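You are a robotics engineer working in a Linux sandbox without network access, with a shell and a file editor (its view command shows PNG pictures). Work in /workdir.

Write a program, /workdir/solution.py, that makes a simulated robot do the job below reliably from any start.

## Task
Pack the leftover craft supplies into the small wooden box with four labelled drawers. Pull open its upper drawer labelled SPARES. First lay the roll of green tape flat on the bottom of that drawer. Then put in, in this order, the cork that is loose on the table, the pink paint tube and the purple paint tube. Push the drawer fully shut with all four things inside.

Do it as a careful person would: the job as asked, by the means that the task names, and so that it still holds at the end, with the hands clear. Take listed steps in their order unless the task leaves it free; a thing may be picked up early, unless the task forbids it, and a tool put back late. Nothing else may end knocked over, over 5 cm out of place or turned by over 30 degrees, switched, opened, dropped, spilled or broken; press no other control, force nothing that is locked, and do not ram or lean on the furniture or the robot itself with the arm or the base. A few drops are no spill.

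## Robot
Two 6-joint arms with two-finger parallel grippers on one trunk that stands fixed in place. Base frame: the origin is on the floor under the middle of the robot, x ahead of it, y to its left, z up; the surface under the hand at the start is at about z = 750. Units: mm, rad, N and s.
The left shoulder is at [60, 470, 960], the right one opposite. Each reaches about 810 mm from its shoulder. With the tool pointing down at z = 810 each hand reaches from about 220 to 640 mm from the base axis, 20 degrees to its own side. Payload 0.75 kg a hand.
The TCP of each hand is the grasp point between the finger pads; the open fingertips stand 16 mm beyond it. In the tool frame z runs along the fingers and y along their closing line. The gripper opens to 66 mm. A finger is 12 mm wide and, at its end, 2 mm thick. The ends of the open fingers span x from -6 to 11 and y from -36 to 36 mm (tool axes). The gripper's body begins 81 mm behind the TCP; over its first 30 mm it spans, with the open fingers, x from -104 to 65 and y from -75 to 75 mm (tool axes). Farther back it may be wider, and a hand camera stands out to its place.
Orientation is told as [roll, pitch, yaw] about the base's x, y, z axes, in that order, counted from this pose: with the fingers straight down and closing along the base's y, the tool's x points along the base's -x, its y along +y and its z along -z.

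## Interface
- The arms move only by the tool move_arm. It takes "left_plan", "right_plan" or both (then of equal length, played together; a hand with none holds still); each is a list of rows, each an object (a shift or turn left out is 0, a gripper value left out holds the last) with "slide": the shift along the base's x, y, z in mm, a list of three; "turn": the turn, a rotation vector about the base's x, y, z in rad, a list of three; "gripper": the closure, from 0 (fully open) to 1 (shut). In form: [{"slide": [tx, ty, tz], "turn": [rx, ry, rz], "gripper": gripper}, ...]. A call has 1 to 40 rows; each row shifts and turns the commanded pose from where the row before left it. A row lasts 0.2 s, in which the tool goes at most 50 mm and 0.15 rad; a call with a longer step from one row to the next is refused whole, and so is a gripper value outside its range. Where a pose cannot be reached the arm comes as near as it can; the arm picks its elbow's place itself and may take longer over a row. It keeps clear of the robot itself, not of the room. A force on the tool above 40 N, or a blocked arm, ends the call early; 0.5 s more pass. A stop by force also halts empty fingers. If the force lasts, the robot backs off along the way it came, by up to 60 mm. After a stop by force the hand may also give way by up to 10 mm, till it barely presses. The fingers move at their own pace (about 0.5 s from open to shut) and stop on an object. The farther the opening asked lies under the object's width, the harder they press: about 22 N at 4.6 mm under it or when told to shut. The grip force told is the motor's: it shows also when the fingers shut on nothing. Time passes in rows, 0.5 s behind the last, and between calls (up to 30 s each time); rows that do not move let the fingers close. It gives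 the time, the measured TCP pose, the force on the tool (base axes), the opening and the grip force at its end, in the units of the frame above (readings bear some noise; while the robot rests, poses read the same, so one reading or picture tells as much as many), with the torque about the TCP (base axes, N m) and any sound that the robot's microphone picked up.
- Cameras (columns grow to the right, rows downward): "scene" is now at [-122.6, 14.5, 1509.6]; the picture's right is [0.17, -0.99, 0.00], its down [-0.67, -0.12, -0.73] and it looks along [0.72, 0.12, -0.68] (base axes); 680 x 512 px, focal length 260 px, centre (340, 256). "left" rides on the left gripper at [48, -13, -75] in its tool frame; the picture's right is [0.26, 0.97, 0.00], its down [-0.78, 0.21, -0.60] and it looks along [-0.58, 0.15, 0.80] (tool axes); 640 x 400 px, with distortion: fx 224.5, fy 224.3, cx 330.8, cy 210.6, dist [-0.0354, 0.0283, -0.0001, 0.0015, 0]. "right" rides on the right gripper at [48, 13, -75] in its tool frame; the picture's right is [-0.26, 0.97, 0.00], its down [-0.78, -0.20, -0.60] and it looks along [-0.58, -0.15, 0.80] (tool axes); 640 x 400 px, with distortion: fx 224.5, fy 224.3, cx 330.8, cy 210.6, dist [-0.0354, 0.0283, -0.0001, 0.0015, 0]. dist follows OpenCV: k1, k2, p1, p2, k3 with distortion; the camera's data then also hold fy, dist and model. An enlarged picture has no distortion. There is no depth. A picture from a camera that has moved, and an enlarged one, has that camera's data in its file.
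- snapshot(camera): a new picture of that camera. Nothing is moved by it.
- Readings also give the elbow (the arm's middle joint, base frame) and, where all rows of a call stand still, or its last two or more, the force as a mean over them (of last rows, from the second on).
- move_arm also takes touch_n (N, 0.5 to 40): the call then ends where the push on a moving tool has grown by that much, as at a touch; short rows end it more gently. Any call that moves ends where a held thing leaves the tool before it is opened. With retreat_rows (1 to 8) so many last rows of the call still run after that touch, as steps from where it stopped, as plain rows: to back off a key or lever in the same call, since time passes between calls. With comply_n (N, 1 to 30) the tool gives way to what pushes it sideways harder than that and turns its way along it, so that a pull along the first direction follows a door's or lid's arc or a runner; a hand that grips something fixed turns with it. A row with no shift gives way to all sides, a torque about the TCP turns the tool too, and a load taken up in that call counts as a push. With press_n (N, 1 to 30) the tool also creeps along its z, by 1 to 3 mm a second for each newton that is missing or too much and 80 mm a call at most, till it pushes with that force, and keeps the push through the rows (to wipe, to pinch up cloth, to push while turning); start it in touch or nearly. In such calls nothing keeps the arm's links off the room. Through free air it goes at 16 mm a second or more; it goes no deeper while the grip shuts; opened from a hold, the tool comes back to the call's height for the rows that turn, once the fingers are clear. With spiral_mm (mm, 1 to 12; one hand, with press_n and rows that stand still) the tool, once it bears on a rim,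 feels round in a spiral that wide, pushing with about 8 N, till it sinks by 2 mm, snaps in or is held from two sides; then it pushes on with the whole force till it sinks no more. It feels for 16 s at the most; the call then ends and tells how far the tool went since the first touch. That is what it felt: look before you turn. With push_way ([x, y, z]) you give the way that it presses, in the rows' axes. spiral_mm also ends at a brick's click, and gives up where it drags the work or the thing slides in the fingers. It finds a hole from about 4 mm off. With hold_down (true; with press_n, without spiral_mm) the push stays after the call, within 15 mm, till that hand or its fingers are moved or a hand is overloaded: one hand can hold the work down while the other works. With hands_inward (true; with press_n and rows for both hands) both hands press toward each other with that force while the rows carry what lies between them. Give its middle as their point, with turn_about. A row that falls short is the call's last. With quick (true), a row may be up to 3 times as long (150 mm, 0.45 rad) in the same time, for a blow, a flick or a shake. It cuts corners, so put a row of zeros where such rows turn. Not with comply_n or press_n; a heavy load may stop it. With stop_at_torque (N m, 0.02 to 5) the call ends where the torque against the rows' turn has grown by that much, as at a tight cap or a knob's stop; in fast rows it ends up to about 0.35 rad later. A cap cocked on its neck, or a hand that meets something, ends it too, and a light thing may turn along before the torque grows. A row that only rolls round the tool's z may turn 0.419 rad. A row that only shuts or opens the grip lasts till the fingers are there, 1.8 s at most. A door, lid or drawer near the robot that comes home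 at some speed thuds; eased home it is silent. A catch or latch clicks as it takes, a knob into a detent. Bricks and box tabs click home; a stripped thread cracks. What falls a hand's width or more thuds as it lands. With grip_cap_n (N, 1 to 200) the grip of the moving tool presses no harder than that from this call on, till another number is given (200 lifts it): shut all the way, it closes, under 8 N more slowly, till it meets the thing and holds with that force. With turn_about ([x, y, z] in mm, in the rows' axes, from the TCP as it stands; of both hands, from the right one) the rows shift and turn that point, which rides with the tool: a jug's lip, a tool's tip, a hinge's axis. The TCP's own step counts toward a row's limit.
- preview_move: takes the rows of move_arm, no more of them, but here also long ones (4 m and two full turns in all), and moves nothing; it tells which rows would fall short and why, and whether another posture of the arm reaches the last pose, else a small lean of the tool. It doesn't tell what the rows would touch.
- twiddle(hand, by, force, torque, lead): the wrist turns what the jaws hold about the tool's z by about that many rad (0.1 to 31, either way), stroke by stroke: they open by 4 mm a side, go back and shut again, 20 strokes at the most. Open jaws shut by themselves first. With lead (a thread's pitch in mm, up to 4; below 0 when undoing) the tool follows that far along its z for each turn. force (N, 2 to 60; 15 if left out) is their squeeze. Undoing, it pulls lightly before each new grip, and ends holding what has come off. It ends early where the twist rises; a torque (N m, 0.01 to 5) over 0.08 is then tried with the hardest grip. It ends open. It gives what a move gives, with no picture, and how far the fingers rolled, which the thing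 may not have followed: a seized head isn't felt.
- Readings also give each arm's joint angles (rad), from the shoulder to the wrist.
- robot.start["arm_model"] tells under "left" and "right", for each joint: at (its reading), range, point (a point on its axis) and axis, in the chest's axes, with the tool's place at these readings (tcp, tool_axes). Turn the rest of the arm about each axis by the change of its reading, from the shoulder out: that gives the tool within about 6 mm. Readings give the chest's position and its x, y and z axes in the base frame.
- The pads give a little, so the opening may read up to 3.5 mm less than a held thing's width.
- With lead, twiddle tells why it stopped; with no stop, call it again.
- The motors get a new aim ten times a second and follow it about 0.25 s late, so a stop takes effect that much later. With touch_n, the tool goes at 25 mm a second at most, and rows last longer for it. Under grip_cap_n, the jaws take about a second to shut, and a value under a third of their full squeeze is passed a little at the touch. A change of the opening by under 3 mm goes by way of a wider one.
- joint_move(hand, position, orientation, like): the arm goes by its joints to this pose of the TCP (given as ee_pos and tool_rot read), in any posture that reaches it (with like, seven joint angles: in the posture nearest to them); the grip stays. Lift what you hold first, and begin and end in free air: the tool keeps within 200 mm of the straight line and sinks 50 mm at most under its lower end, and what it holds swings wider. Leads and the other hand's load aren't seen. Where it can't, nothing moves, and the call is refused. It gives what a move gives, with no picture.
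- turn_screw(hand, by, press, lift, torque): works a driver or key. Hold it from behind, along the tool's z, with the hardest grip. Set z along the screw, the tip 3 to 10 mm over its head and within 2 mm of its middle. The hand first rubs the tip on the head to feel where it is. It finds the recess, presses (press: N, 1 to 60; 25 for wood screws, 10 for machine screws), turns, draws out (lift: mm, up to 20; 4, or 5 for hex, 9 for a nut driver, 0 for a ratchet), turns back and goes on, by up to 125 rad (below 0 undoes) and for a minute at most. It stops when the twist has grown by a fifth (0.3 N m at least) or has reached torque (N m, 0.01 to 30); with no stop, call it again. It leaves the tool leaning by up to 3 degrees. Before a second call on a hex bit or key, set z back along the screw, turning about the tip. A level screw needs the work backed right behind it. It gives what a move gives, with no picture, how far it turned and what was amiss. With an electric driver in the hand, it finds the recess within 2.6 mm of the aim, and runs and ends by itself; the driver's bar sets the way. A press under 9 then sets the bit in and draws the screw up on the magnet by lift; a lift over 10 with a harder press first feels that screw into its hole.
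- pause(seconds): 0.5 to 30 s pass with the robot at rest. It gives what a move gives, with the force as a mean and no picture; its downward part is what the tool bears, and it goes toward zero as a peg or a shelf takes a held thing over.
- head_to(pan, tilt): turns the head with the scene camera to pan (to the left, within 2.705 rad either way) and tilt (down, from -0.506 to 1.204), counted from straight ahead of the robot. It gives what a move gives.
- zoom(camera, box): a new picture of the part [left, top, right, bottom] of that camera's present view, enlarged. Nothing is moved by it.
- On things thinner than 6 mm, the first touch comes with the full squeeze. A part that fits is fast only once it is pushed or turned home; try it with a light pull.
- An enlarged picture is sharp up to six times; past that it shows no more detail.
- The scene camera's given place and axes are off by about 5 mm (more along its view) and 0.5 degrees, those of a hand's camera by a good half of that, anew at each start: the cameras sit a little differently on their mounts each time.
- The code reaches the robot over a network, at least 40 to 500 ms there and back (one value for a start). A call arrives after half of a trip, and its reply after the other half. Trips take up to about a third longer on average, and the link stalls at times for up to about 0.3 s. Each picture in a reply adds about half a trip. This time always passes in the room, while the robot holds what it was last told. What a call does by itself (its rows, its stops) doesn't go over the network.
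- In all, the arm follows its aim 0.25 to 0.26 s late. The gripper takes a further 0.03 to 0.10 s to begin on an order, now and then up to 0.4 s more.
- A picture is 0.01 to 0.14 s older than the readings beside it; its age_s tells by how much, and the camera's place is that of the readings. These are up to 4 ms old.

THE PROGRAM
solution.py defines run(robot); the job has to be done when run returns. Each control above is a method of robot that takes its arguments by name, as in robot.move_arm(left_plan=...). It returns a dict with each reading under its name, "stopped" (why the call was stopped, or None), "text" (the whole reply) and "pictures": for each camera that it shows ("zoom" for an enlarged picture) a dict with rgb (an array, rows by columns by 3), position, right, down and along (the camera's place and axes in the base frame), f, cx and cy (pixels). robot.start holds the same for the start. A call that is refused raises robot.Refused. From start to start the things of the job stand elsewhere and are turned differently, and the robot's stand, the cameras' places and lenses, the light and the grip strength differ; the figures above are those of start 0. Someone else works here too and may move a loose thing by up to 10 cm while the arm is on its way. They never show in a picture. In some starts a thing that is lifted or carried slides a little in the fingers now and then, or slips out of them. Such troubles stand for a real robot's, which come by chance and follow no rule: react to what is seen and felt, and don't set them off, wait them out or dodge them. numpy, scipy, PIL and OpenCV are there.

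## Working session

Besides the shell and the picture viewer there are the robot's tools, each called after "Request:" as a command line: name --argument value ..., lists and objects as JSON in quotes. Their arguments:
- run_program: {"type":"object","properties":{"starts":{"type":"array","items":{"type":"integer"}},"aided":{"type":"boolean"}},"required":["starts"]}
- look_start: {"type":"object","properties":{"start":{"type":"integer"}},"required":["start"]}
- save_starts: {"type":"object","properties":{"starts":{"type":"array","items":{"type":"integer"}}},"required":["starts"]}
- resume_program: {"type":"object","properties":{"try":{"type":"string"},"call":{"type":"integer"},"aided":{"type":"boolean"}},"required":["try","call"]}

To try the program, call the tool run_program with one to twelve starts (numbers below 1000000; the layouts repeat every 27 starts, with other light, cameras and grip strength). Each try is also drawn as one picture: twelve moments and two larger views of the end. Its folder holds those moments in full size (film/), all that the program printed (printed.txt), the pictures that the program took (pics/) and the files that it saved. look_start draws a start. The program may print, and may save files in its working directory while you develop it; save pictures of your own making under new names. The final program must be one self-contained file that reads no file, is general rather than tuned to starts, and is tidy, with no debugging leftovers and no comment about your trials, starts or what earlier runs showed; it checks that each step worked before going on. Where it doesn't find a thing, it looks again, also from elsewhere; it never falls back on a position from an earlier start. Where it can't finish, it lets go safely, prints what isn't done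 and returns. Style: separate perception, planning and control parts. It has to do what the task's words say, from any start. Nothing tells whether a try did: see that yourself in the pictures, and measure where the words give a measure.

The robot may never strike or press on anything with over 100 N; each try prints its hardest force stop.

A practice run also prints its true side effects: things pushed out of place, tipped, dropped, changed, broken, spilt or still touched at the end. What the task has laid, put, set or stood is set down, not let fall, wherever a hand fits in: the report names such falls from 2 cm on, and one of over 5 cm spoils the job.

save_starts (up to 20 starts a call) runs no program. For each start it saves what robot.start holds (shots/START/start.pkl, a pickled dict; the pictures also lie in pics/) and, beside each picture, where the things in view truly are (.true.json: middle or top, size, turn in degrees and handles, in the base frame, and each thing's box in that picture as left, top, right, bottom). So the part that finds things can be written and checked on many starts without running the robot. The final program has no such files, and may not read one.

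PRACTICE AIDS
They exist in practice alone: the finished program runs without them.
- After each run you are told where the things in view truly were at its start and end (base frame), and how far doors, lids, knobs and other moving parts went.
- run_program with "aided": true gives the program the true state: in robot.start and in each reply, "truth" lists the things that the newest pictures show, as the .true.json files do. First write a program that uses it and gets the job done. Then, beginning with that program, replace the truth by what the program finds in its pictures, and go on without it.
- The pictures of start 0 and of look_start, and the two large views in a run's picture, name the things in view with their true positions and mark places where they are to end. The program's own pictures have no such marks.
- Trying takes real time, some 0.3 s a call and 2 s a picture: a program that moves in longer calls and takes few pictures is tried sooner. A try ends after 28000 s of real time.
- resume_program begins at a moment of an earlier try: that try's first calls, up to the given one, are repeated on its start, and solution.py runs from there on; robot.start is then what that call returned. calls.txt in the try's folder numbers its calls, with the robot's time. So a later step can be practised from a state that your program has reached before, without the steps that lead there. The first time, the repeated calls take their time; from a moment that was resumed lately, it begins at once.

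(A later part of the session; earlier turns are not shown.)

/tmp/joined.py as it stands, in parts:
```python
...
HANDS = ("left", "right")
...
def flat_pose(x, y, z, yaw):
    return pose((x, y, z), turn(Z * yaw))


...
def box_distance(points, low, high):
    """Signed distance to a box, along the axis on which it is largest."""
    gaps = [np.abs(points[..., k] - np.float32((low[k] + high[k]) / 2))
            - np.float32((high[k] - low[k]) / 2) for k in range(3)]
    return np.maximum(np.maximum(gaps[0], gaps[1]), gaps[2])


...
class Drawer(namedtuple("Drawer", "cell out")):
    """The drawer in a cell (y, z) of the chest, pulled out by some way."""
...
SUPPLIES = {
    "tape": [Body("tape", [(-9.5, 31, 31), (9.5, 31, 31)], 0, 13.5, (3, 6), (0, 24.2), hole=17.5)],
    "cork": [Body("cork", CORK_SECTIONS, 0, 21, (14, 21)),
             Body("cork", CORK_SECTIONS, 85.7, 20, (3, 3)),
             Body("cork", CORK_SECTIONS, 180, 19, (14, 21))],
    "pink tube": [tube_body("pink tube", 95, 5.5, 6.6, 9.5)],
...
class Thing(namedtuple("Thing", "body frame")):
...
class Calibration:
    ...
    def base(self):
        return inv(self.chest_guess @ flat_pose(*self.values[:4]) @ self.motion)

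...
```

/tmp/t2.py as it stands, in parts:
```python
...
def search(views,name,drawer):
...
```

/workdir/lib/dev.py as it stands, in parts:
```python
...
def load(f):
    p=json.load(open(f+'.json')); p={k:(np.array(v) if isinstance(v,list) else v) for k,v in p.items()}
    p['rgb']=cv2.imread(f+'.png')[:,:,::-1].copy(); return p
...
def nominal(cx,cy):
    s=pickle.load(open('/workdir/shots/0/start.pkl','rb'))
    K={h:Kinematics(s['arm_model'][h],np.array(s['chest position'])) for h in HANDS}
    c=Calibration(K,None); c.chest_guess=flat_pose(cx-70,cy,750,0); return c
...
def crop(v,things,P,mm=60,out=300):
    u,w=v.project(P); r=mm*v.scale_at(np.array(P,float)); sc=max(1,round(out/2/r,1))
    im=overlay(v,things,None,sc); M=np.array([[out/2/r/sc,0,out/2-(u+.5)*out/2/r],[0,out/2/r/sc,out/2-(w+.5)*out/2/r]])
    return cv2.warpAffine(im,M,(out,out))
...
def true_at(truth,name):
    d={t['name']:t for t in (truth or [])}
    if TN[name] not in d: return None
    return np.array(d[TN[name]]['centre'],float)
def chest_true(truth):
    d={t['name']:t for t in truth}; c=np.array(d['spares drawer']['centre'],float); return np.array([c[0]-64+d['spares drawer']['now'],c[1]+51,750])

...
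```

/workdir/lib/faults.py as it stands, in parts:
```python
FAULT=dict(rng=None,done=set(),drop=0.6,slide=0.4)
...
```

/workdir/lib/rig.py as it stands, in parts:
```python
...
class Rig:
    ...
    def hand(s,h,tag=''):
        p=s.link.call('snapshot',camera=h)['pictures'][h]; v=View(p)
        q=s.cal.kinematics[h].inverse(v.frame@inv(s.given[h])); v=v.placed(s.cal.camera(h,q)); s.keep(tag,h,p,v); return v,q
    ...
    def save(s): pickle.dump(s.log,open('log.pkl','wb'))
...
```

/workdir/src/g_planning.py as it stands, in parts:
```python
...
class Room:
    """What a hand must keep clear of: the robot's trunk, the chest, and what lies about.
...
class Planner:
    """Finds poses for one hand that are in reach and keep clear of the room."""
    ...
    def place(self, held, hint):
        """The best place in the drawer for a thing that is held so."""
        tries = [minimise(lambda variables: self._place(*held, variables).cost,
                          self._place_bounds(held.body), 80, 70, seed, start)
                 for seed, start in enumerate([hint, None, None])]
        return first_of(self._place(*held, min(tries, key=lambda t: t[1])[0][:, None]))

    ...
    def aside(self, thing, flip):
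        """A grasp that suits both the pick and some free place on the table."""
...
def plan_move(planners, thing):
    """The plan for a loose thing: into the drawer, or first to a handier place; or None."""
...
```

View /workdir/view/a.png

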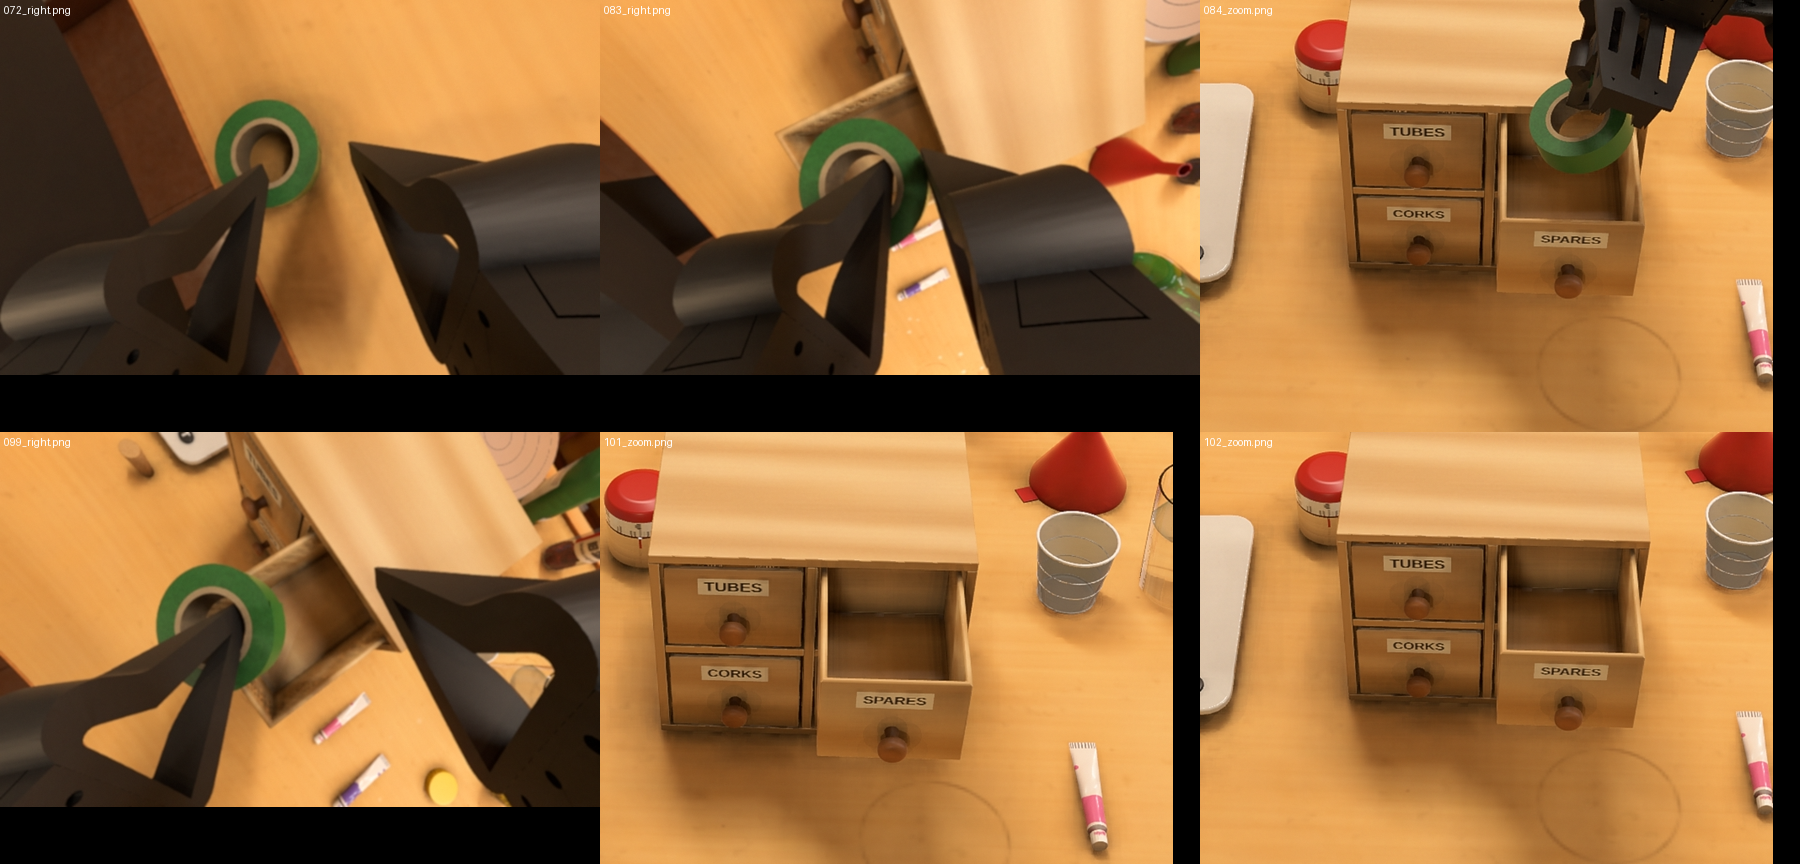

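```bash
cd /workdir; python3 - <<'E'
from PIL import Image
a=Image.open('runs/028_start225/pics/083_right.png').crop((170,90,410,300)).resize((840,735),Image.LANCZOS)
b=Image.open('runs/028_start225/pics/099_right.png').crop((120,100,360,310)).resize((840,735),Image.LANCZOS)
W=Image.new('RGB',(1680,735)); W.paste(a,(0,0)); W.paste(b,(840,0))
W=W.point(lambda v:int(255*(v/255)**0.6)); W.save('view/a.png')
E
grep -h "PLAN tape\|PLACE tape\|opening 0 -> 1[3-6]" runs/02[38]_start*/trace.txt | grep -v slide_drawer | grep -A2 "PLAN tape" | grep -v "^--" | cut -c1-130
```

```text
52 PLAN tape ('left', '9.2', '', 'lean 11', 'steep 0.96')
63 take<pack opening 0 -> 14.0 tcp [-237.1  167.4   20.2]
64 PLACE tape cost 8.7 fall 11.9 at [-33.1 -47.4 115.4] ypr [-178.6    1.9   20.9] way [-0.4 -0.   1. ]
53 PLAN tape ('left', '9.7', '', 'lean 19', 'steep 0.69')
64 take<pack opening 0 -> 13.3 tcp [-281.3  181.4   22.3]
65 PLACE tape cost 8.9 fall 12.6 at [-35.5 -47.6 116.1] ypr [-177.9    0.7   22.4] way [-0.3 -0.   1. ]
53 PLAN tape ('left', '5.9', '', 'lean 18', 'steep 0.70')
64 take<pack opening 0 -> 13.8 tcp [-150.1  228.9   22.4]
65 PLACE tape cost 5.2 fall 10.2 at [-46.3 -55.2 113.7] ypr [-79.4  -1.9  17.1] way [-0.1  0.2  1. ]
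53 PLAN tape ('left', '4.8', '', 'lean 17', 'steep 0.71')
64 take<pack opening 0 -> 13.4 tcp [-183.8  306.5   23.3]
65 PLACE tape cost 4.1 fall 9.5 at [-48.5 -55.2 113. ] ypr [-81.4  -3.2  15.2] way [-0.1  0.2  1. ]
53 PLAN tape ('left', '12.0', '', 'lean 21', 'steep 0.65')
64 take<pack opening 0 -> 13.4 tcp [-173.   191.2   25.7]
65 PLACE tape cost 9.6 fall 14.1 at [-36.2 -55.5 117.6] ypr [-77.6  -3.8  25.8] way [-0.3  0.1  1. ]
53 PLAN tape ('left', '3.9', '', 'lean 14', 'steep 0.75')
64 take<pack opening 0 -> 13.9 tcp [-233.    86.8   20.3]
65 PLACE tape cost 3.7 fall 8.7 at [-51.8 -52.  112.2] ypr [-85.5  -0.1  13.9] way [0. 0. 1.]
52 PLAN tape ('left', '9.4', '', 'lean 15', 'steep 0.74')
63 take<pack opening 0 -> 13.8 tcp [-174.9  285.7   22.3]
64 PLACE tape cost 8.7 fall 11.9 at [-33.8 -47.4 115.4] ypr [-178.4    2.6   20.8] way [-0.4 -0.   1. ]
52 PLAN tape ('left', '12.0', '', 'lean 20', 'steep 0.67')
63 take<pack opening 0 -> 13.2 tcp [-146.1  328.    24.1]
64 PLACE tape cost 10.3 fall 14.5 at [-36.4 -55.8 118. ] ypr [-78.9  -4.8  26.6] way [-0.3  0.1  1. ]
53 PLAN tape ('left', '12.6', '', 'lean 20', 'steep 0.67')
64 take<pack opening 0 -> 14.2 tcp [-206.9  263.    24.6]
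65 PLACE tape cost 10.6 fall 14.8 at [-35.6 -55.7 118.3] ypr [-80.2  -4.1  27.6] way [-0.3  0.1  1. ]
53 PLAN tape ('left', '9.3', '', 'lean 15', 'steep 0.97')
69 PLAN tape ('left', '5.5', '', 'lean 19', 'steep 0.68')
79 take<pack opening 0 -> 14.1 tcp [-273.5   33.4   22.8]
80 PLACE tape cost 4.8 fall 10.1 at [-46.7 -55.  113.6] ypr [-78.9  -1.5  16.9] way [-0.1  0.2  1. ]
52 PLAN tape ('right', '10.4', '', 'lean 34', 'steep 0.99')
64 take<pack opening 0 -> 15.3 tcp [-140.1   89.8   24. ]
65 PLACE tape cost 5.3 fall 11.1 at [-53.6 -48.3 114.6] ypr [-100.1  -16.2   10. ] way [-0.  -0.1  1. ]
53 PLAN tape ('left', '15.4', '', 'lean 24', 'steep 0.61')
67 PLAN tape ('left', '15.2', '', 'lean 23', 'steep 0.63')
79 take<pack opening 0 -> 14.0 tcp [-114.9  213.6   23.1]
80 PLACE tape cost 14.4 fall 15.1 at [-28.6 -50.9 118.6] ypr [-175.1    5.6   27.9] way [-0.3  0.1  1. ]
52 PLAN tape ('left', '4.8', '', 'lean 17', 'steep 0.71')
63 take<pack opening 0 -> 13.3 tcp [-230.4   43.5   21.5]
64 PLACE tape cost 4.4 fall 9.8 at [-48.1 -55.2 113.3] ypr [-81.4  -2.5  16.2] way [-0.1  0.1  1. ]
51 PLAN tape ('left', '7.7', '', 'lean 6', 'steep 0.93')
61 take<pack opening 0 -> 13.4 tcp [-171.1  127.    20.3]
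62 PLACE tape cost 7.4 fall 11.9 at [-29.3 -48.4 115.4] ypr [178.   -3.2  20.8] way [-0.4 -0.   1. ]
53 PLAN tape ('right', '17.1', '', 'lean 37', 'steep 0.99')
64 take<pack opening 0 -> 16.6 tcp [-242.5  173.7   22. ]
65 PLACE tape cost 7.0 fall 12.8 at [-52.  -48.1 116.3] ypr [-104.6  -19.2   12.7] way [-0. -0.  1.]
51 PLAN tape ('left', '13.5', '', 'lean 20', 'steep 0.67')
59 PLAN tape ('left', '13.6', '', 'lean 21', 'steep 0.66')
69 take<pack opening 0 -> 13.1 tcp [-285.7  134.9   23.6]
70 PLACE tape cost 12.6 fall 16.6 at [-36.  -55.2 120.1] ypr [-78.   -4.5  27.9] way [-0.3  0.1  1. ]
52 PLAN tape ('left', '7.8', '', 'lean 13', 'steep 0.96')
60 PLAN tape ('right', '7.4', '', 'lean 29', 'steep 0.55')
70 take<pack opening 0 -> 14.2 tcp [-159.7  -50.7   24.6]
71 PLACE tape cost 4.8 fall 10.4 at [-47.6 -48.2 113.9] ypr [-101.9   -7.5   16. ] way [-0.1 -0.1  1. ]
51 PLAN tape ('right', '11.9', '', 'lean 35', 'steep 0.99')
63 take<pack opening 0 -> 16.2 tcp [-166.1  121.9   23.5]
64 PLACE tape cost 5.7 fall 11.4 at [-53.8 -48.1 114.9] ypr [-103.1  -16.8   10.3] way [ 0.  -0.1  1. ]
51 PLAN tape ('left', '9.3', '', 'lean 16', 'steep 0.72')
61 take<pack opening 0 -> 13.1 tcp [-241.2  134.6   25.1]
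62 PLACE tape cost 7.2 fall 11.1 at [-32.7 -48.5 114.6] ypr [176.6   1.7  19. ] way [-0.4  0.   1. ]
51 PLAN tape ('left', '3.4', '', 'lean 14', 'steep 0.74')
61 take<pack opening 0 -> 14.0 tcp [-241.7  182.5   20.5]
62 PLACE tape cost 3.3 fall 8.3 at [-52.8 -52.9 111.8] ypr [-84.2  -1.7  13.1] way [ 0. -0.  1.]
51 PLAN tape ('left', '9.9', '', 'lean 16', 'steep 0.72')
59 PLAN tape ('right', '8.6', '', 'lean 28', 'steep 0.56')
69 take<pack opening 0 -> 15.6 tcp [-240.9   81.4   23.2]
70 PLACE tape cost 5.6 fall 11.2 at [-44.9 -48.  114.7] ypr [-106.4   -6.9   18.1] way [-0.2 -0.1  1. ]
51 PLAN tape ('left', '9.5', '', 'lean 12', 'steep 0.96')
61 take<pack opening 0 -> 14.5 tcp [-215.7  194.2   19.3]
62 PLACE tape cost 9.2 fall 12.5 at [-33.3 -47.5 116. ] ypr [-177.7    2.8   22.1] way [-0.3 -0.   1. ]
51 PLAN tape ('left', '9.8', '', 'lean 15', 'steep 0.98')
61 take<pack opening 0 -> 14.2 tcp [-245.4  242.3   19.6]
62 PLACE tape cost 9.2 fall 12.6 at [-29.9 -47.7 116.1] ypr [-178.9   -0.2   22.3] way [-0.4 -0.   1. ]
52 PLAN tape ('left', '9.8', '', 'lean 17', 'steep 0.71')
63 take<pack opening 0 -> 13.7 tcp [-136.4  165.7   22.2]
64 PLACE tape cost 9.0 fall 12.4 at [-35.5 -47.5 115.9] ypr [-177.9    2.6   21.9] way [-0.3 -0.   1. ]
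```

View /workdir/view/a.png

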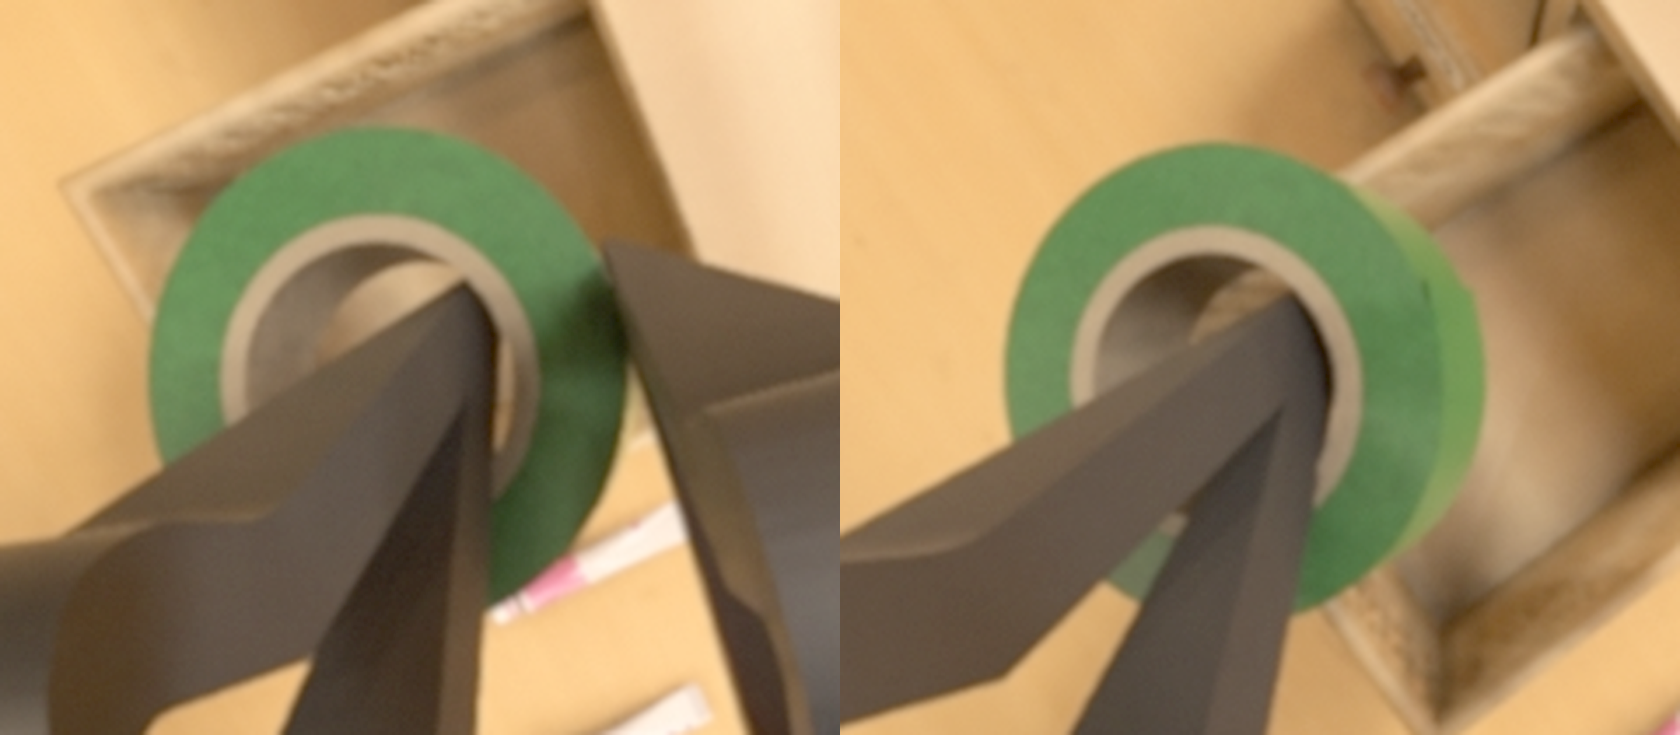

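View /workdir/runs/028_start225/film.png

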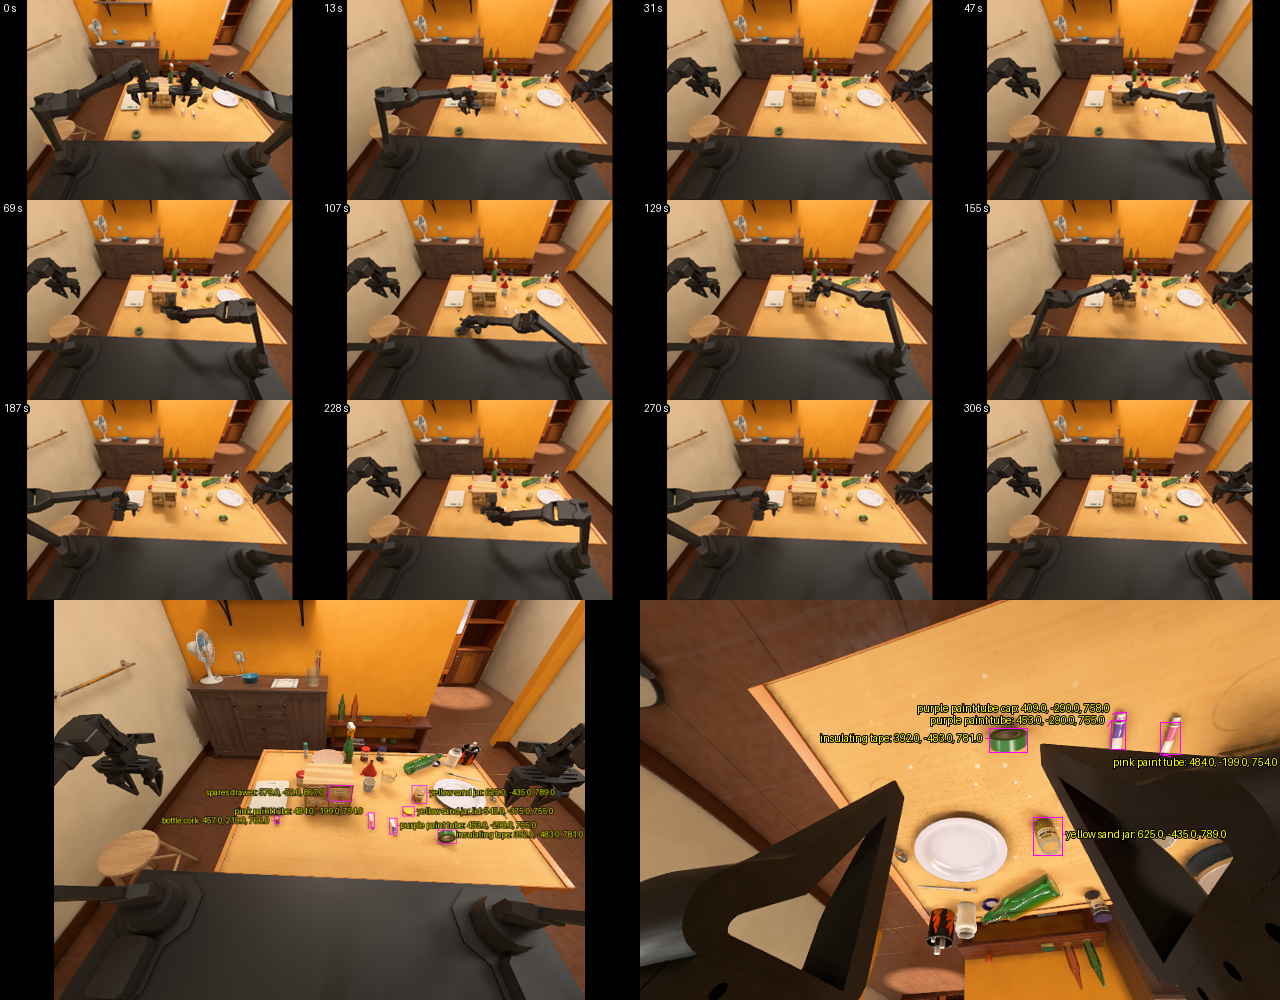

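```bash
cd /workdir; echo; grep -h "Looking again\|Stopped" runs/*/printed.txt | sed 's/[0-9]\+/N/g' | sort | uniq -c | sort -rn | head -30; echo; grep -l "left the fingers" runs/*/printed.txt; echo; for f in $(grep -l "left the fingers" runs/*/printed.txt); do d=$(dirname $f); echo $d $(grep -c "faults\|FAULT" $d/solution.py) $(grep "left the fingers" $f); done; cat lib/feas.py; cat lib/dev.py; cat lib/faults.py
```

```text
      7 Looking again: the cork is no longer where it was
      5 Looking again: the tape is no longer where it was
      3 Stopped, as the cork was not found within reach. Not done: the cork is not in the drawer; the pink tube is not in the drawer; the purple tube is not in the drawer; the drawer is not shut
      2 Stopped, as there were too many setbacks. Not done: the pink tube is not in the drawer; the purple tube is not in the drawer; the drawer is not shut
      2 Stopped, as the purple tube is out of reach. Not done: the purple tube is not in the drawer; the drawer is not shut
      2 Stopped, as the pink tube was not found within reach. Not done: the pink tube is not in the drawer; the purple tube is not in the drawer; the drawer is not shut
      2 Looking again: the chest is no longer where it was
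      1 Stopped, as there were too many setbacks. Not done: the purple tube is not in the drawer; the drawer is not shut
      1 Stopped, as there were too many setbacks. Not done: the drawer is not shut
      1 Stopped, as the tape was not found within reach. Not done: the tape is not in the drawer; the cork is not in the drawer; the pink tube is not in the drawer; the purple tube is not in the drawer; the drawer is not shut
      1 Looking again: the hand is held back
      1 Looking again: the fingers missed the pink tube
      1 Looking again: stopped in row N (right hand): the force on the tool passed its limit at N N (the readings are from after the stop); the commanded pose is now the measured one

runs/019_start111/printed.txt
runs/019_start112/printed.txt
runs/019_start113/printed.txt
runs/019_start114/printed.txt
runs/019_start115/printed.txt
runs/019_start117/printed.txt
runs/019_start119/printed.txt
runs/020_start112/printed.txt
runs/020_start114/printed.txt
runs/020_start120/printed.txt
runs/020_start121/printed.txt
runs/020_start122/printed.txt
runs/020_start123/printed.txt
runs/020_start124/printed.txt
runs/020_start125/printed.txt
runs/021_start112/printed.txt
runs/021_start114/printed.txt
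runs/021_start121/printed.txt
runs/021_start123/printed.txt
runs/021_start125/printed.txt
runs/021_start127/printed.txt

runs/019_start111 10 looking again: the pink tube has left the fingers looking again: the purple tube has left the fingers
runs/019_start112 10 looking again: the cork has left the fingers looking again: the pink tube has left the fingers
runs/019_start113 10 looking again: the tape has left the fingers looking again: the cork has left the fingers
runs/019_start114 10 looking again: the tape has left the fingers looking again: the cork has left the fingers looking again: the pink tube has left the fingers
runs/019_start115 10 looking again: the cork has left the fingers
runs/019_start117 10 looking again: the purple tube has left the fingers
runs/019_start119 10 looking again: the cork has left the fingers looking again: the pink tube has left the fingers looking again: the purple tube has left the fingers
runs/020_start112 10 looking again: the cork has left the fingers looking again: the pink tube has left the fingers
runs/020_start114 10 looking again: the tape has left the fingers looking again: the cork has left the fingers looking again: the pink tube has left the fingers
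runs/020_start120 10 looking again: the tape has left the fingers looking again: the pink tube has left the fingers looking again: the purple tube has left the fingers
runs/020_start121 10 looking again: the cork has left the fingers looking again: the pink tube has left the fingers looking again: the purple tube has left the fingers
runs/020_start122 10 looking again: the tape has left the fingers looking again: the cork has left the fingers
runs/020_start123 10 looking again: the tape has left the fingers looking again: the cork has left the fingers
runs/020_start124 10 looking again: the tape has left the fingers looking again: the cork has left the fingers looking again: the pink tube has left the fingers looking again: the purple tube has left the fingers
runs/020_start125 10 looking again: the pink tube has left the fingers
runs/021_start112 10 looking again: the cork has left the fingers looking again: the pink tube has left the fingers
runs/021_start114 10 looking again: the tape has left the fingers looking again: the cork has left the fingers looking again: the pink tube has left the fingers looking again: the purple tube has left the fingers
runs/021_start121 10 looking again: the cork has left the fingers looking again: the purple tube has left the fingers
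runs/021_start123 10 looking again: the tape has left the fingers looking again: the cork has left the fingers looking again: the pink tube has left the fingers looking again: the purple tube has left the fingers
runs/021_start125 10 looking again: the pink tube has left the fingers looking again: the purple tube has left the fingers
runs/021_start127 10 looking again: the tape has left the fingers looking again: the cork has left the fingers
exec(open('lib/dev.py').read())
import time
mode=sys.argv[1]; r=np.random.default_rng(int(sys.argv[2])); bad=0; N=int(sys.argv[3]); t=time.time()
fixed=[(600,50,'cork',1,-52,37,-81),(650,50,'pink tube',0,-43,-145,129),(600,50,'pink tube',0,70,-199,-45)] if mode=='drop' else []
for i in range(N):
    cx,cy=[(600,0),(600,50),(600,50),(600,100),(650,50),(650,100),(550,50)][r.integers(7)]
    while 1:
        if mode=='move':
            n=r.choice(['pink tube','pink tube','purple tube','cork','tape']); k=0; a=r.uniform(0,7); d=r.uniform(50,100)
            x,y={'pink tube':(-48,-200),'purple tube':(-78,-291),'cork':(r.uniform(-120,-45),r.uniform(30,150)),'tape':(r.uniform(-200,-150),r.uniform(100,220))}[n]+d*np.array([np.cos(a),np.sin(a)]); yaw=r.uniform(-20,20)
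        else:
            n=r.choice(['pink tube','cork']); k=int(n=='cork'); x,y=r.uniform(-200,40),r.uniform(-260,200); yaw=r.uniform(-180,180)
        if i<len(fixed): cx,cy,n,k,x,y,yaw=fixed[i]
        b=SUPPLIES[n][k]; th=Thing(b,flat_pose(x,y,b.height,deg(yaw)))
        if box_distance(th.points,(0,-105,-50),(140,105,170)).min()>8: break
    cal=nominal(cx,cy); room=Room(cal.base(),Drawer(CELLS[2],14.),[],[],np.zeros((0,3)))
    p=plan_aside([Planner(h,cal,room) for h in HANDS],th)
    if p is None or i<len(fixed): print(mode,cx,cy,n,'%.0f %.0f yaw %.0f'%(x,y,yaw),p and '%.0f skew %.0f'%(p.cost,np.degrees(angle_between(p.reach,inv(p.grasp)))),flush=True)
    bad+=p is None
print(mode,'none',bad,'of',N,'%.0f s'%(time.time()-t))
import glob,sys,pickle,json
_src=''.join(open(f).read() for f in sorted(glob.glob('/workdir/src/*.py')))
open('/tmp/joined.py','w').write(_src)
exec(compile(_src,'/tmp/joined.py','exec'))
np.set_printoptions(precision=2,suppress=True,linewidth=220)
def load(f):
    p=json.load(open(f+'.json')); p={k:(np.array(v) if isinstance(v,list) else v) for k,v in p.items()}
    p['rgb']=cv2.imread(f+'.png')[:,:,::-1].copy(); return p
def wr(f,im): cv2.imwrite(f,np.ascontiguousarray(im[:,:,::-1]))
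def tile(ims,nc):
    H=max(i.shape[0] for i in ims); W=max(i.shape[1] for i in ims); b=[]
    for i in ims:
        c=np.zeros((H,W,3),np.uint8); c[:i.shape[0],:i.shape[1]]=i if i.ndim==3 else i[...,None]; b.append(c)
    while len(b)%nc: b.append(b[0]*0)
    return np.vstack([np.hstack(b[k:k+nc]) for k in range(0,len(b),nc)])
def gridim(im,res,step,a0=0,b0=0,sa=1,sb=1):
    im=im.copy(); o=im.copy()
    for k in range(0,int(im.shape[1]/res)+1,step):
        cv2.line(o,(int(k*res),0),(int(k*res),im.shape[0]),(0,255,255),1); cv2.putText(im,str(a0+sa*k),(int(k*res)+1,12),0,.38,(255,255,255),1)
    for k in range(0,int(im.shape[0]/res)+1,step):
        cv2.line(o,(0,int(k*res)),(im.shape[1],int(k*res)),(0,255,255),1); cv2.putText(im,str(b0+sb*k),(1,int(k*res)-2),0,.38,(255,255,255),1)
    return cv2.addWeighted(im,.75,o,.25,0)
def reading(rd,h): return pose(rd[h+'_ee_pos'],Rotation.from_euler('xyz',rd[h+'_tool_rot']).as_matrix()@TOOL_DOWN)

def nominal(cx,cy):
    s=pickle.load(open('/workdir/shots/0/start.pkl','rb'))
    K={h:Kinematics(s['arm_model'][h],np.array(s['chest position'])) for h in HANDS}
    c=Calibration(K,None); c.chest_guess=flat_pose(cx-70,cy,750,0); return c
def overlay(v,things,box=None,sc=1,cols=((0,255,255),(0,0,255),(255,255,255),(255,0,0))):
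    im=cv2.resize(v.rgb,None,fx=sc,fy=sc,interpolation=cv2.INTER_CUBIC)
    hid=cv2.resize(v.hidden,None,fx=sc,fy=sc,interpolation=cv2.INTER_NEAREST)>0; im[hid]=im[hid]*.6+np.array([0,0,60])
    for t,c in zip(things,cols*3):
        if t is None: continue
        for P,_ in visible_parts(t.body):
            px=(v.project(apply(t.frame,P))+.5)*sc-.5
            cv2.polylines(im,[np.round(cv2.convexHull(px.astype(np.float32))*16).astype(np.int32)],True,c,1,cv2.LINE_AA,4)
    return im if box is None else im[max(0,int(box[1]*sc)):int(box[3]*sc),max(0,int(box[0]*sc)):int(box[2]*sc)]
def crop(v,things,P,mm=60,out=300):
    u,w=v.project(P); r=mm*v.scale_at(np.array(P,float)); sc=max(1,round(out/2/r,1))
    im=overlay(v,things,None,sc); M=np.array([[out/2/r/sc,0,out/2-(u+.5)*out/2/r],[0,out/2/r/sc,out/2-(w+.5)*out/2/r]])
    return cv2.warpAffine(im,M,(out,out))
def label(im,t): cv2.putText(im,t,(3,14),0,.45,(0,0,0),3); cv2.putText(im,t,(3,14),0,.45,(255,255,255),1); return im
def view_of(e):
    p=dict(e['pic']); p['rgb']=cv2.imdecode(e['rgb'],1); return View(p).placed(e['frame'])
def thing_of(s): return None if s is None else Thing(SUPPLIES[s[0]][s[1]],s[2])
TN={'tape':'insulating tape','cork':'bottle cork','pink tube':'pink paint tube','purple tube':'purple paint tube'}
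def true_at(truth,name):
    d={t['name']:t for t in (truth or [])}
    if TN[name] not in d: return None
    return np.array(d[TN[name]]['centre'],float)
def chest_true(truth):
    d={t['name']:t for t in truth}; c=np.array(d['spares drawer']['centre'],float); return np.array([c[0]-64+d['spares drawer']['now'],c[1]+51,750])

def angle_between(a, b):
    return norm(rotvec(b[..., :3, :3] @ np.swapaxes(a[..., :3, :3], -1, -2)), axis=-1)



FAULT=dict(rng=None,done=set(),drop=0.6,slide=0.4)
_travel=Workbench.travel
def travel(self,arm,target,held=None):
    if FAULT['rng'] is None: FAULT['rng']=np.random.default_rng(int(abs(sum(self.link.robot.start['left_ee_pos'])*10+sum(self.link.robot.start['right_ee_pos'])*1000)))
    r=FAULT['rng']
    if held is None or held.body.name in FAULT['done']: return _travel(self,arm,target,held)
    FAULT['done'].add(held.body.name); u=r.random()
    if u>FAULT['drop']: return _travel(self,arm,target,held)
    path=self.planner(arm.hand).route(arm.tool,target,np.vstack([finger_points(arm.opening),held.points]),25)
    k=int(r.uniform(0.02,1)*len(path))+1; arm.haven=None
    check(arm.follow(path[:k])); say('FAULT drop',held.body.name,'at',arm.tool[:3,3]); print('drop',held.body.name,arm.tool[:3,3].round())
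    arm.set_opening(held.body.width+8); arm._send([{}]*3); arm.set_opening(0)
    if len(path[k:]): check(arm.follow(path[k:]))
    arm.haven=target
Workbench.travel=travel
_take=Packer.take
def take(self,arm,plan):
    _take(self,arm,plan); r=FAULT['rng']; h=self.holding[1]
    if r.random()<FAULT['slide']:
        d=np.array([r.uniform(-8,8),0,r.uniform(-8,8),0,r.uniform(-.35,.35),0]); say('FAULT slide',d[:3],np.degrees(d[4]))
        self.holding=arm,h.moved(pose(PAD)@twist(d)@inv(pose(PAD)))
Packer.take=take
```

```bash
cd /workdir; python3 - <<'E'
import glob,re
rows=[]
for f in sorted(glob.glob('runs/*/trace.txt')):
    plan=None
    for l in open(f):
        if ' PLAN ' in l:
            m=re.search(r"PLAN (\w+( tube)?) \('(\w+)', '([\d.]+)', '(\w*)', 'lean (\d+)', 'steep ([\d.]+)'",l)
            plan=m.groups() if m else None
        m=re.search(r"take<pack opening 0 -> ([\d.]+)",l)
        if m and plan and plan[0]=='tape':
            rows.append((int(plan[5]),float(plan[6]),float(m.group(1)),plan[2],f.split('/')[1]))
for r in sorted(rows): print(r)
E
```

```text
(6, 0.93, 13.4, 'left', '028_start224')
(11, 0.96, 14.0, 'left', '023_start202')
(12, 0.96, 14.5, 'left', '028_start232')
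(14, 0.74, 14.0, 'left', '028_start230')
(14, 0.75, 13.9, 'left', '023_start216')
(15, 0.74, 13.8, 'left', '023_start217')
(15, 0.98, 14.2, 'left', '028_start233')
(16, 0.72, 13.1, 'left', '028_start229')
(17, 0.71, 13.3, 'left', '028_start223')
(17, 0.71, 13.4, 'left', '023_start214')
(17, 0.71, 13.7, 'left', '028_start234')
(18, 0.7, 13.6, 'left', '025_start213')
(18, 0.7, 13.8, 'left', '023_start213')
(18, 0.7, 13.9, 'left', '025_start217')
(19, 0.68, 14.1, 'left', '023_start220')
(19, 0.69, 13.3, 'left', '023_start212')
(20, 0.67, 13.2, 'left', '023_start218')
(20, 0.67, 14.2, 'left', '023_start219')
(21, 0.65, 13.4, 'left', '023_start215')
(21, 0.66, 13.1, 'left', '028_start226')
(21, 0.66, 13.9, 'left', '025_start218')
(23, 0.63, 14.0, 'left', '023_start222')
(28, 0.56, 15.6, 'right', '028_start231')
(29, 0.55, 14.2, 'right', '028_start227')
(32, 0.5, 15.2, 'right', '025_start221')
(34, 0.99, 15.3, 'right', '023_start221')
(35, 0.99, 16.2, 'right', '028_start228')
(37, 0.99, 16.6, 'right', '028_start225')
```

```bash
cd /workdir; cat lib/entry.py; cat lib/sub.py; cat lib/mk.sh; ls shots | wc -l; nproc; cat src/a_geometry.py | head -60
```

```text
exec(open('/workdir/lib/dev.py').read())
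from multiprocessing import Pool
def one(a):
    cx,cy,tx=a; cal=nominal(cx,cy); dr=Drawer(CELLS[2] if CELLS[2][1]>100 and CELLS[2][0]<0 else CELLS[[c[0]<0 and c[1]>100 for c in CELLS]][0],93.5)
    packed=[Thing(SUPPLIES['tape'][0],flat_pose(tx,-51,dr.floor+9.5,0)).moved(inv(dr.frame)),Thing(SUPPLIES['cork'][0],flat_pose(tx,-51,dr.floor+16,0)).moved(inv(dr.frame))]
    out=[]
    for n,x,y in (('pink tube',-50,-200),('purple tube',-79,-291)):
        b=SUPPLIES[n][0]; th=Thing(b,flat_pose(x,y,b.height,0)); room=Room(cal.base(),dr,[],packed,np.zeros((0,3)))
        pl={h:Planner(h,cal,room) for h in HANDS}; p=plan_move(list(pl.values()),th); tag=''
        if p and p.aside is not None: p=plan_move(list(pl.values()),Thing(b,p.aside)); tag='A'
        if not p or p.aside is not None: out.append(f'{n[:4]} FAIL'); continue
        held=Thing(b,p.grasp); q=pl[p.hand].place(held,p.hint); F=q.tool@held.frame
        P=apply(pose(np.linspace(0,85,60)[:,None]*q.way)@F,b.loft(2,24)); d=room.entry_distance(P); tail=b.loft(2,24)[:,0]>0
        yp=Rotation.from_matrix(F[:3,:3]).as_euler('ZYX',degrees=True)
        out.append(f'{n[:4]}{tag:1} {p.hand[0]} cost {p.cost:4.1f}/{q.cost:4.1f} fall {q.fall:4.1f} tail {d[:,tail].min():.1f} cap {d[:,~tail].min():.1f} pitch {yp[1]:3.0f} way {q.way[0]:.2f}')
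        packed.append(Thing(b,F).laid_on(dr.floor+19).moved(inv(dr.frame)))
    return f'{cx} {cy:3} {tx} | '+' | '.join(out)
for l in Pool(4).map(one,[(cx,cy,tx) for cx,cy in ((600,0),(600,50),(600,100),(650,50),(650,100),(550,50)) for tx in (-50,-34)]): print(l)
def sub(p,*pairs):
    p='/workdir/'+p; s=open(p).read()
    for a,b in pairs:
        assert s.count(a)==1,(p,a,s.count(a))
        s=s.replace(a,b)
    open(p,'w').write(s)
#!/bin/sh
cat /workdir/src/*.py "$@" > /workdir/solution.py
31
2
"""Packs tape, a cork and two paint tubes into the SPARES drawer of a small wooden chest.

Lengths are in mm, angles in rad, and poses are 4 x 4 matrices. The world frame is where the
chest is first seen: its origin lies on the table under the middle of the chest's front, x points
into the chest, y to the left and z up.
"""
import contextlib
import copy
import itertools
from collections import namedtuple

import cv2
import numpy as np
from scipy.optimize import differential_evolution, least_squares
from scipy.spatial.transform import Rotation

# =================================================================================================
# Geometry
# =================================================================================================

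X, Y, Z = np.eye(3)
TOOL_DOWN = np.diag([-1.0, 1.0, -1.0])
HANDS = ("left", "right")
deg = np.radians
norm = np.linalg.norm


def unit(v):
    return v / np.maximum(norm(v, axis=-1, keepdims=True), 1e-9)


def turn(vector):
    flat = Rotation.from_rotvec(np.reshape(vector, (-1, 3))).as_matrix()
    return flat.reshape(np.shape(vector) + (3,))


def rotvec(rot):
    return Rotation.from_matrix(rot).as_rotvec()


def pose(at=(0, 0, 0), rot=np.eye(3)):
    at, rot = np.asarray(at, float), np.asarray(rot, float)
    out = np.zeros(np.broadcast_shapes(at.shape[:-1], rot.shape[:-2]) + (4, 4))
    out[..., :3, :3], out[..., :3, 3], out[..., 3, 3] = rot, at, 1
    return out


def inv(frame):
    return np.linalg.inv(frame)


def apply(frame, points):
    """Points (n x 3, or one) of one frame or of a stack of frames, told in the parent frame."""
    points = np.asarray(points, float)
    origin = frame[..., :3, 3] if points.ndim == 1 else frame[..., None, :3, 3]
    return points @ np.swapaxes(frame[..., :3, :3], -1, -2) + origin


def twist(six):
    return pose(six[..., :3], turn(six[..., 3:]))
```

```bash
cd /workdir; cat > lib/tapeplan.py <<'E'
exec(open('/workdir/lib/dev.py').read())
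from multiprocessing import Pool
def lean(p): return np.degrees(np.arccos(-p.reach[2,2]))
def one(a):
    s,k=a; T=json.load(open(f'/workdir/shots/{s}/pics/000_scene.true.json')); T=T if isinstance(T,list) else T['things']
    c=chest_true(T); cal=nominal(c[0]+70,c[1]); t=true_at(T,'tape')-c
    if k:
        r=np.random.default_rng(100*s+k)
        while 1:
            a=r.uniform(0,7); u=t+r.uniform(50,100)*np.array([np.cos(a),np.sin(a),0])
            if u[0]+c[0]>225 and box_distance(u[None],(0,-105,-50),(140,105,170)).min()>45: break
        t=u
    dr=Drawer(np.array([-51,126]),94.5); b=SUPPLIES['tape'][0]; th=Thing(b,flat_pose(t[0],t[1],9.5,0))
    room=Room(cal.base(),dr,[],[],np.zeros((0,3))); pl={h:Planner(h,cal,room) for h in HANDS}
    p=plan_move(list(pl.values()),th); tag=''
    if p and p.aside is not None:
        tag=f'aside {p.hand[0]} {p.cost:.1f} lean {lean(p):.0f} to {p.aside[:2,3].round()} -> '; p=plan_move(list(pl.values()),Thing(b,p.aside))
    if not p or p.aside is not None: return f'{s} {k} {c[:2].round()} {t[:2].round()} {tag}FAIL'
    q=pl[p.hand].place(Thing(b,p.grasp),p.hint)
    return f'{s:2} {k} {c[:2].round()} {t[:2].round()} {tag}{p.hand[0]} cost {p.cost:.1f}/{q.cost:.1f} lean {lean(p):.0f} fall {q.fall:.1f}'
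ks=[int(x) for x in sys.argv[1].split(',')]
for l in Pool(2).imap(one,[(s,k) for k in ks for s in range(27)]): print(l,flush=True)
E
ls shots/0 shots/0/pics; python3 -c "
import json; T=json.load(open('/workdir/shots/0/pics/000_scene.true.json')); print(type(T), list(T)[:3] if isinstance(T,dict) else T[0])"; time OMP_NUM_THREADS=1 python3 lib/tapeplan.py 0
```

```text
shots/0:
pics
start.pkl

shots/0/pics:
000_left.json
000_left.png
000_left.true.json
000_right.json
000_right.png
000_right.true.json
000_scene.json
000_scene.png
000_scene.true.json
<class 'dict'> ['time_s', 'things']
 0 0 [530. 100.] [-218.   69.] l cost 3.7/3.5 lean 13 fall 8.5
 1 0 [530.  50.] [-160.  265.] l cost 9.7/8.9 lean 13 fall 12.3
 2 0 [580.  50.] [-163.  313.] l cost 13.2/11.8 lean 20 fall 14.8
 3 0 [580.  50.] [-181.  274.] l cost 13.2/11.8 lean 19 fall 15.1
 4 0 [580. 100.] [-272.  103.] l cost 9.6/9.0 lean 12 fall 12.3
 5 0 [530.   0.] [-151.  108.] r cost 9.0/4.5 lean 31 fall 10.2
 6 0 [580.  50.] [-187.  219.] l cost 13.4/11.9 lean 20 fall 14.9
 7 0 [530.  50.] [-214.   28.] r cost 5.3/5.0 lean 17 fall 10.3
 8 0 [480.  50.] [-154.  110.] l cost 7.7/7.5 lean 8 fall 11.2
 9 0 [530.   0.] [-268.  180.] r cost 14.9/7.9 lean 37 fall 13.6
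10 0 [580.  50.] [-242.  181.] l cost 13.2/11.8 lean 20 fall 15.1
11 0 [530.  50.] [-145.   68.] l cost 5.5/5.1 lean 17 fall 10.5
12 0 [530.   0.] [-184.  140.] r cost 11.6/7.3 lean 34 fall 13.1
13 0 [530.  50.] [-255.  152.] l cost 9.7/9.0 lean 12 fall 12.4
14 0 [480. 100.] [-240.  202.] l cost 4.0/3.9 lean 8 fall 9.0
15 0 [530.  50.] [-242.  167.] l cost 9.7/9.2 lean 13 fall 12.6
16 0 [530.  50.] [-227.  171.] l cost 9.7/9.0 lean 14 fall 12.3
17 0 [530.  50.] [-268.  245.] l cost 9.6/9.1 lean 14 fall 12.5
18 0 [530.  50.] [-116.  155.] l cost 5.6/5.1 lean 18 fall 10.5
19 0 [530. 100.] [-249.  213.] l cost 3.5/2.5 lean 17 fall 2.5
20 0 [530.  50.] [-274.  193.] l cost 6.6/5.4 lean 15 fall 10.8
21 0 [530. 100.] [-211.  127.] l cost 4.4/3.7 lean 12 fall 8.6
22 0 [530.  50.] [-154.  265.] l cost 9.6/9.0 lean 16 fall 12.4
23 0 [580. 100.] [-263.  160.] l cost 9.7/8.7 lean 14 fall 12.1
24 0 [530.  50.] [-171.  240.] l cost 5.8/5.3 lean 17 fall 10.8
25 0 [530.  50.] [-156.  307.] l cost 5.8/5.2 lean 17 fall 10.7
26 0 [530.   0.] [-148.  179.] l cost 15.7/14.0 lean 25 fall 15.3
real	1m9.923s
user	2m8.692s
sys	0m0.109s
```

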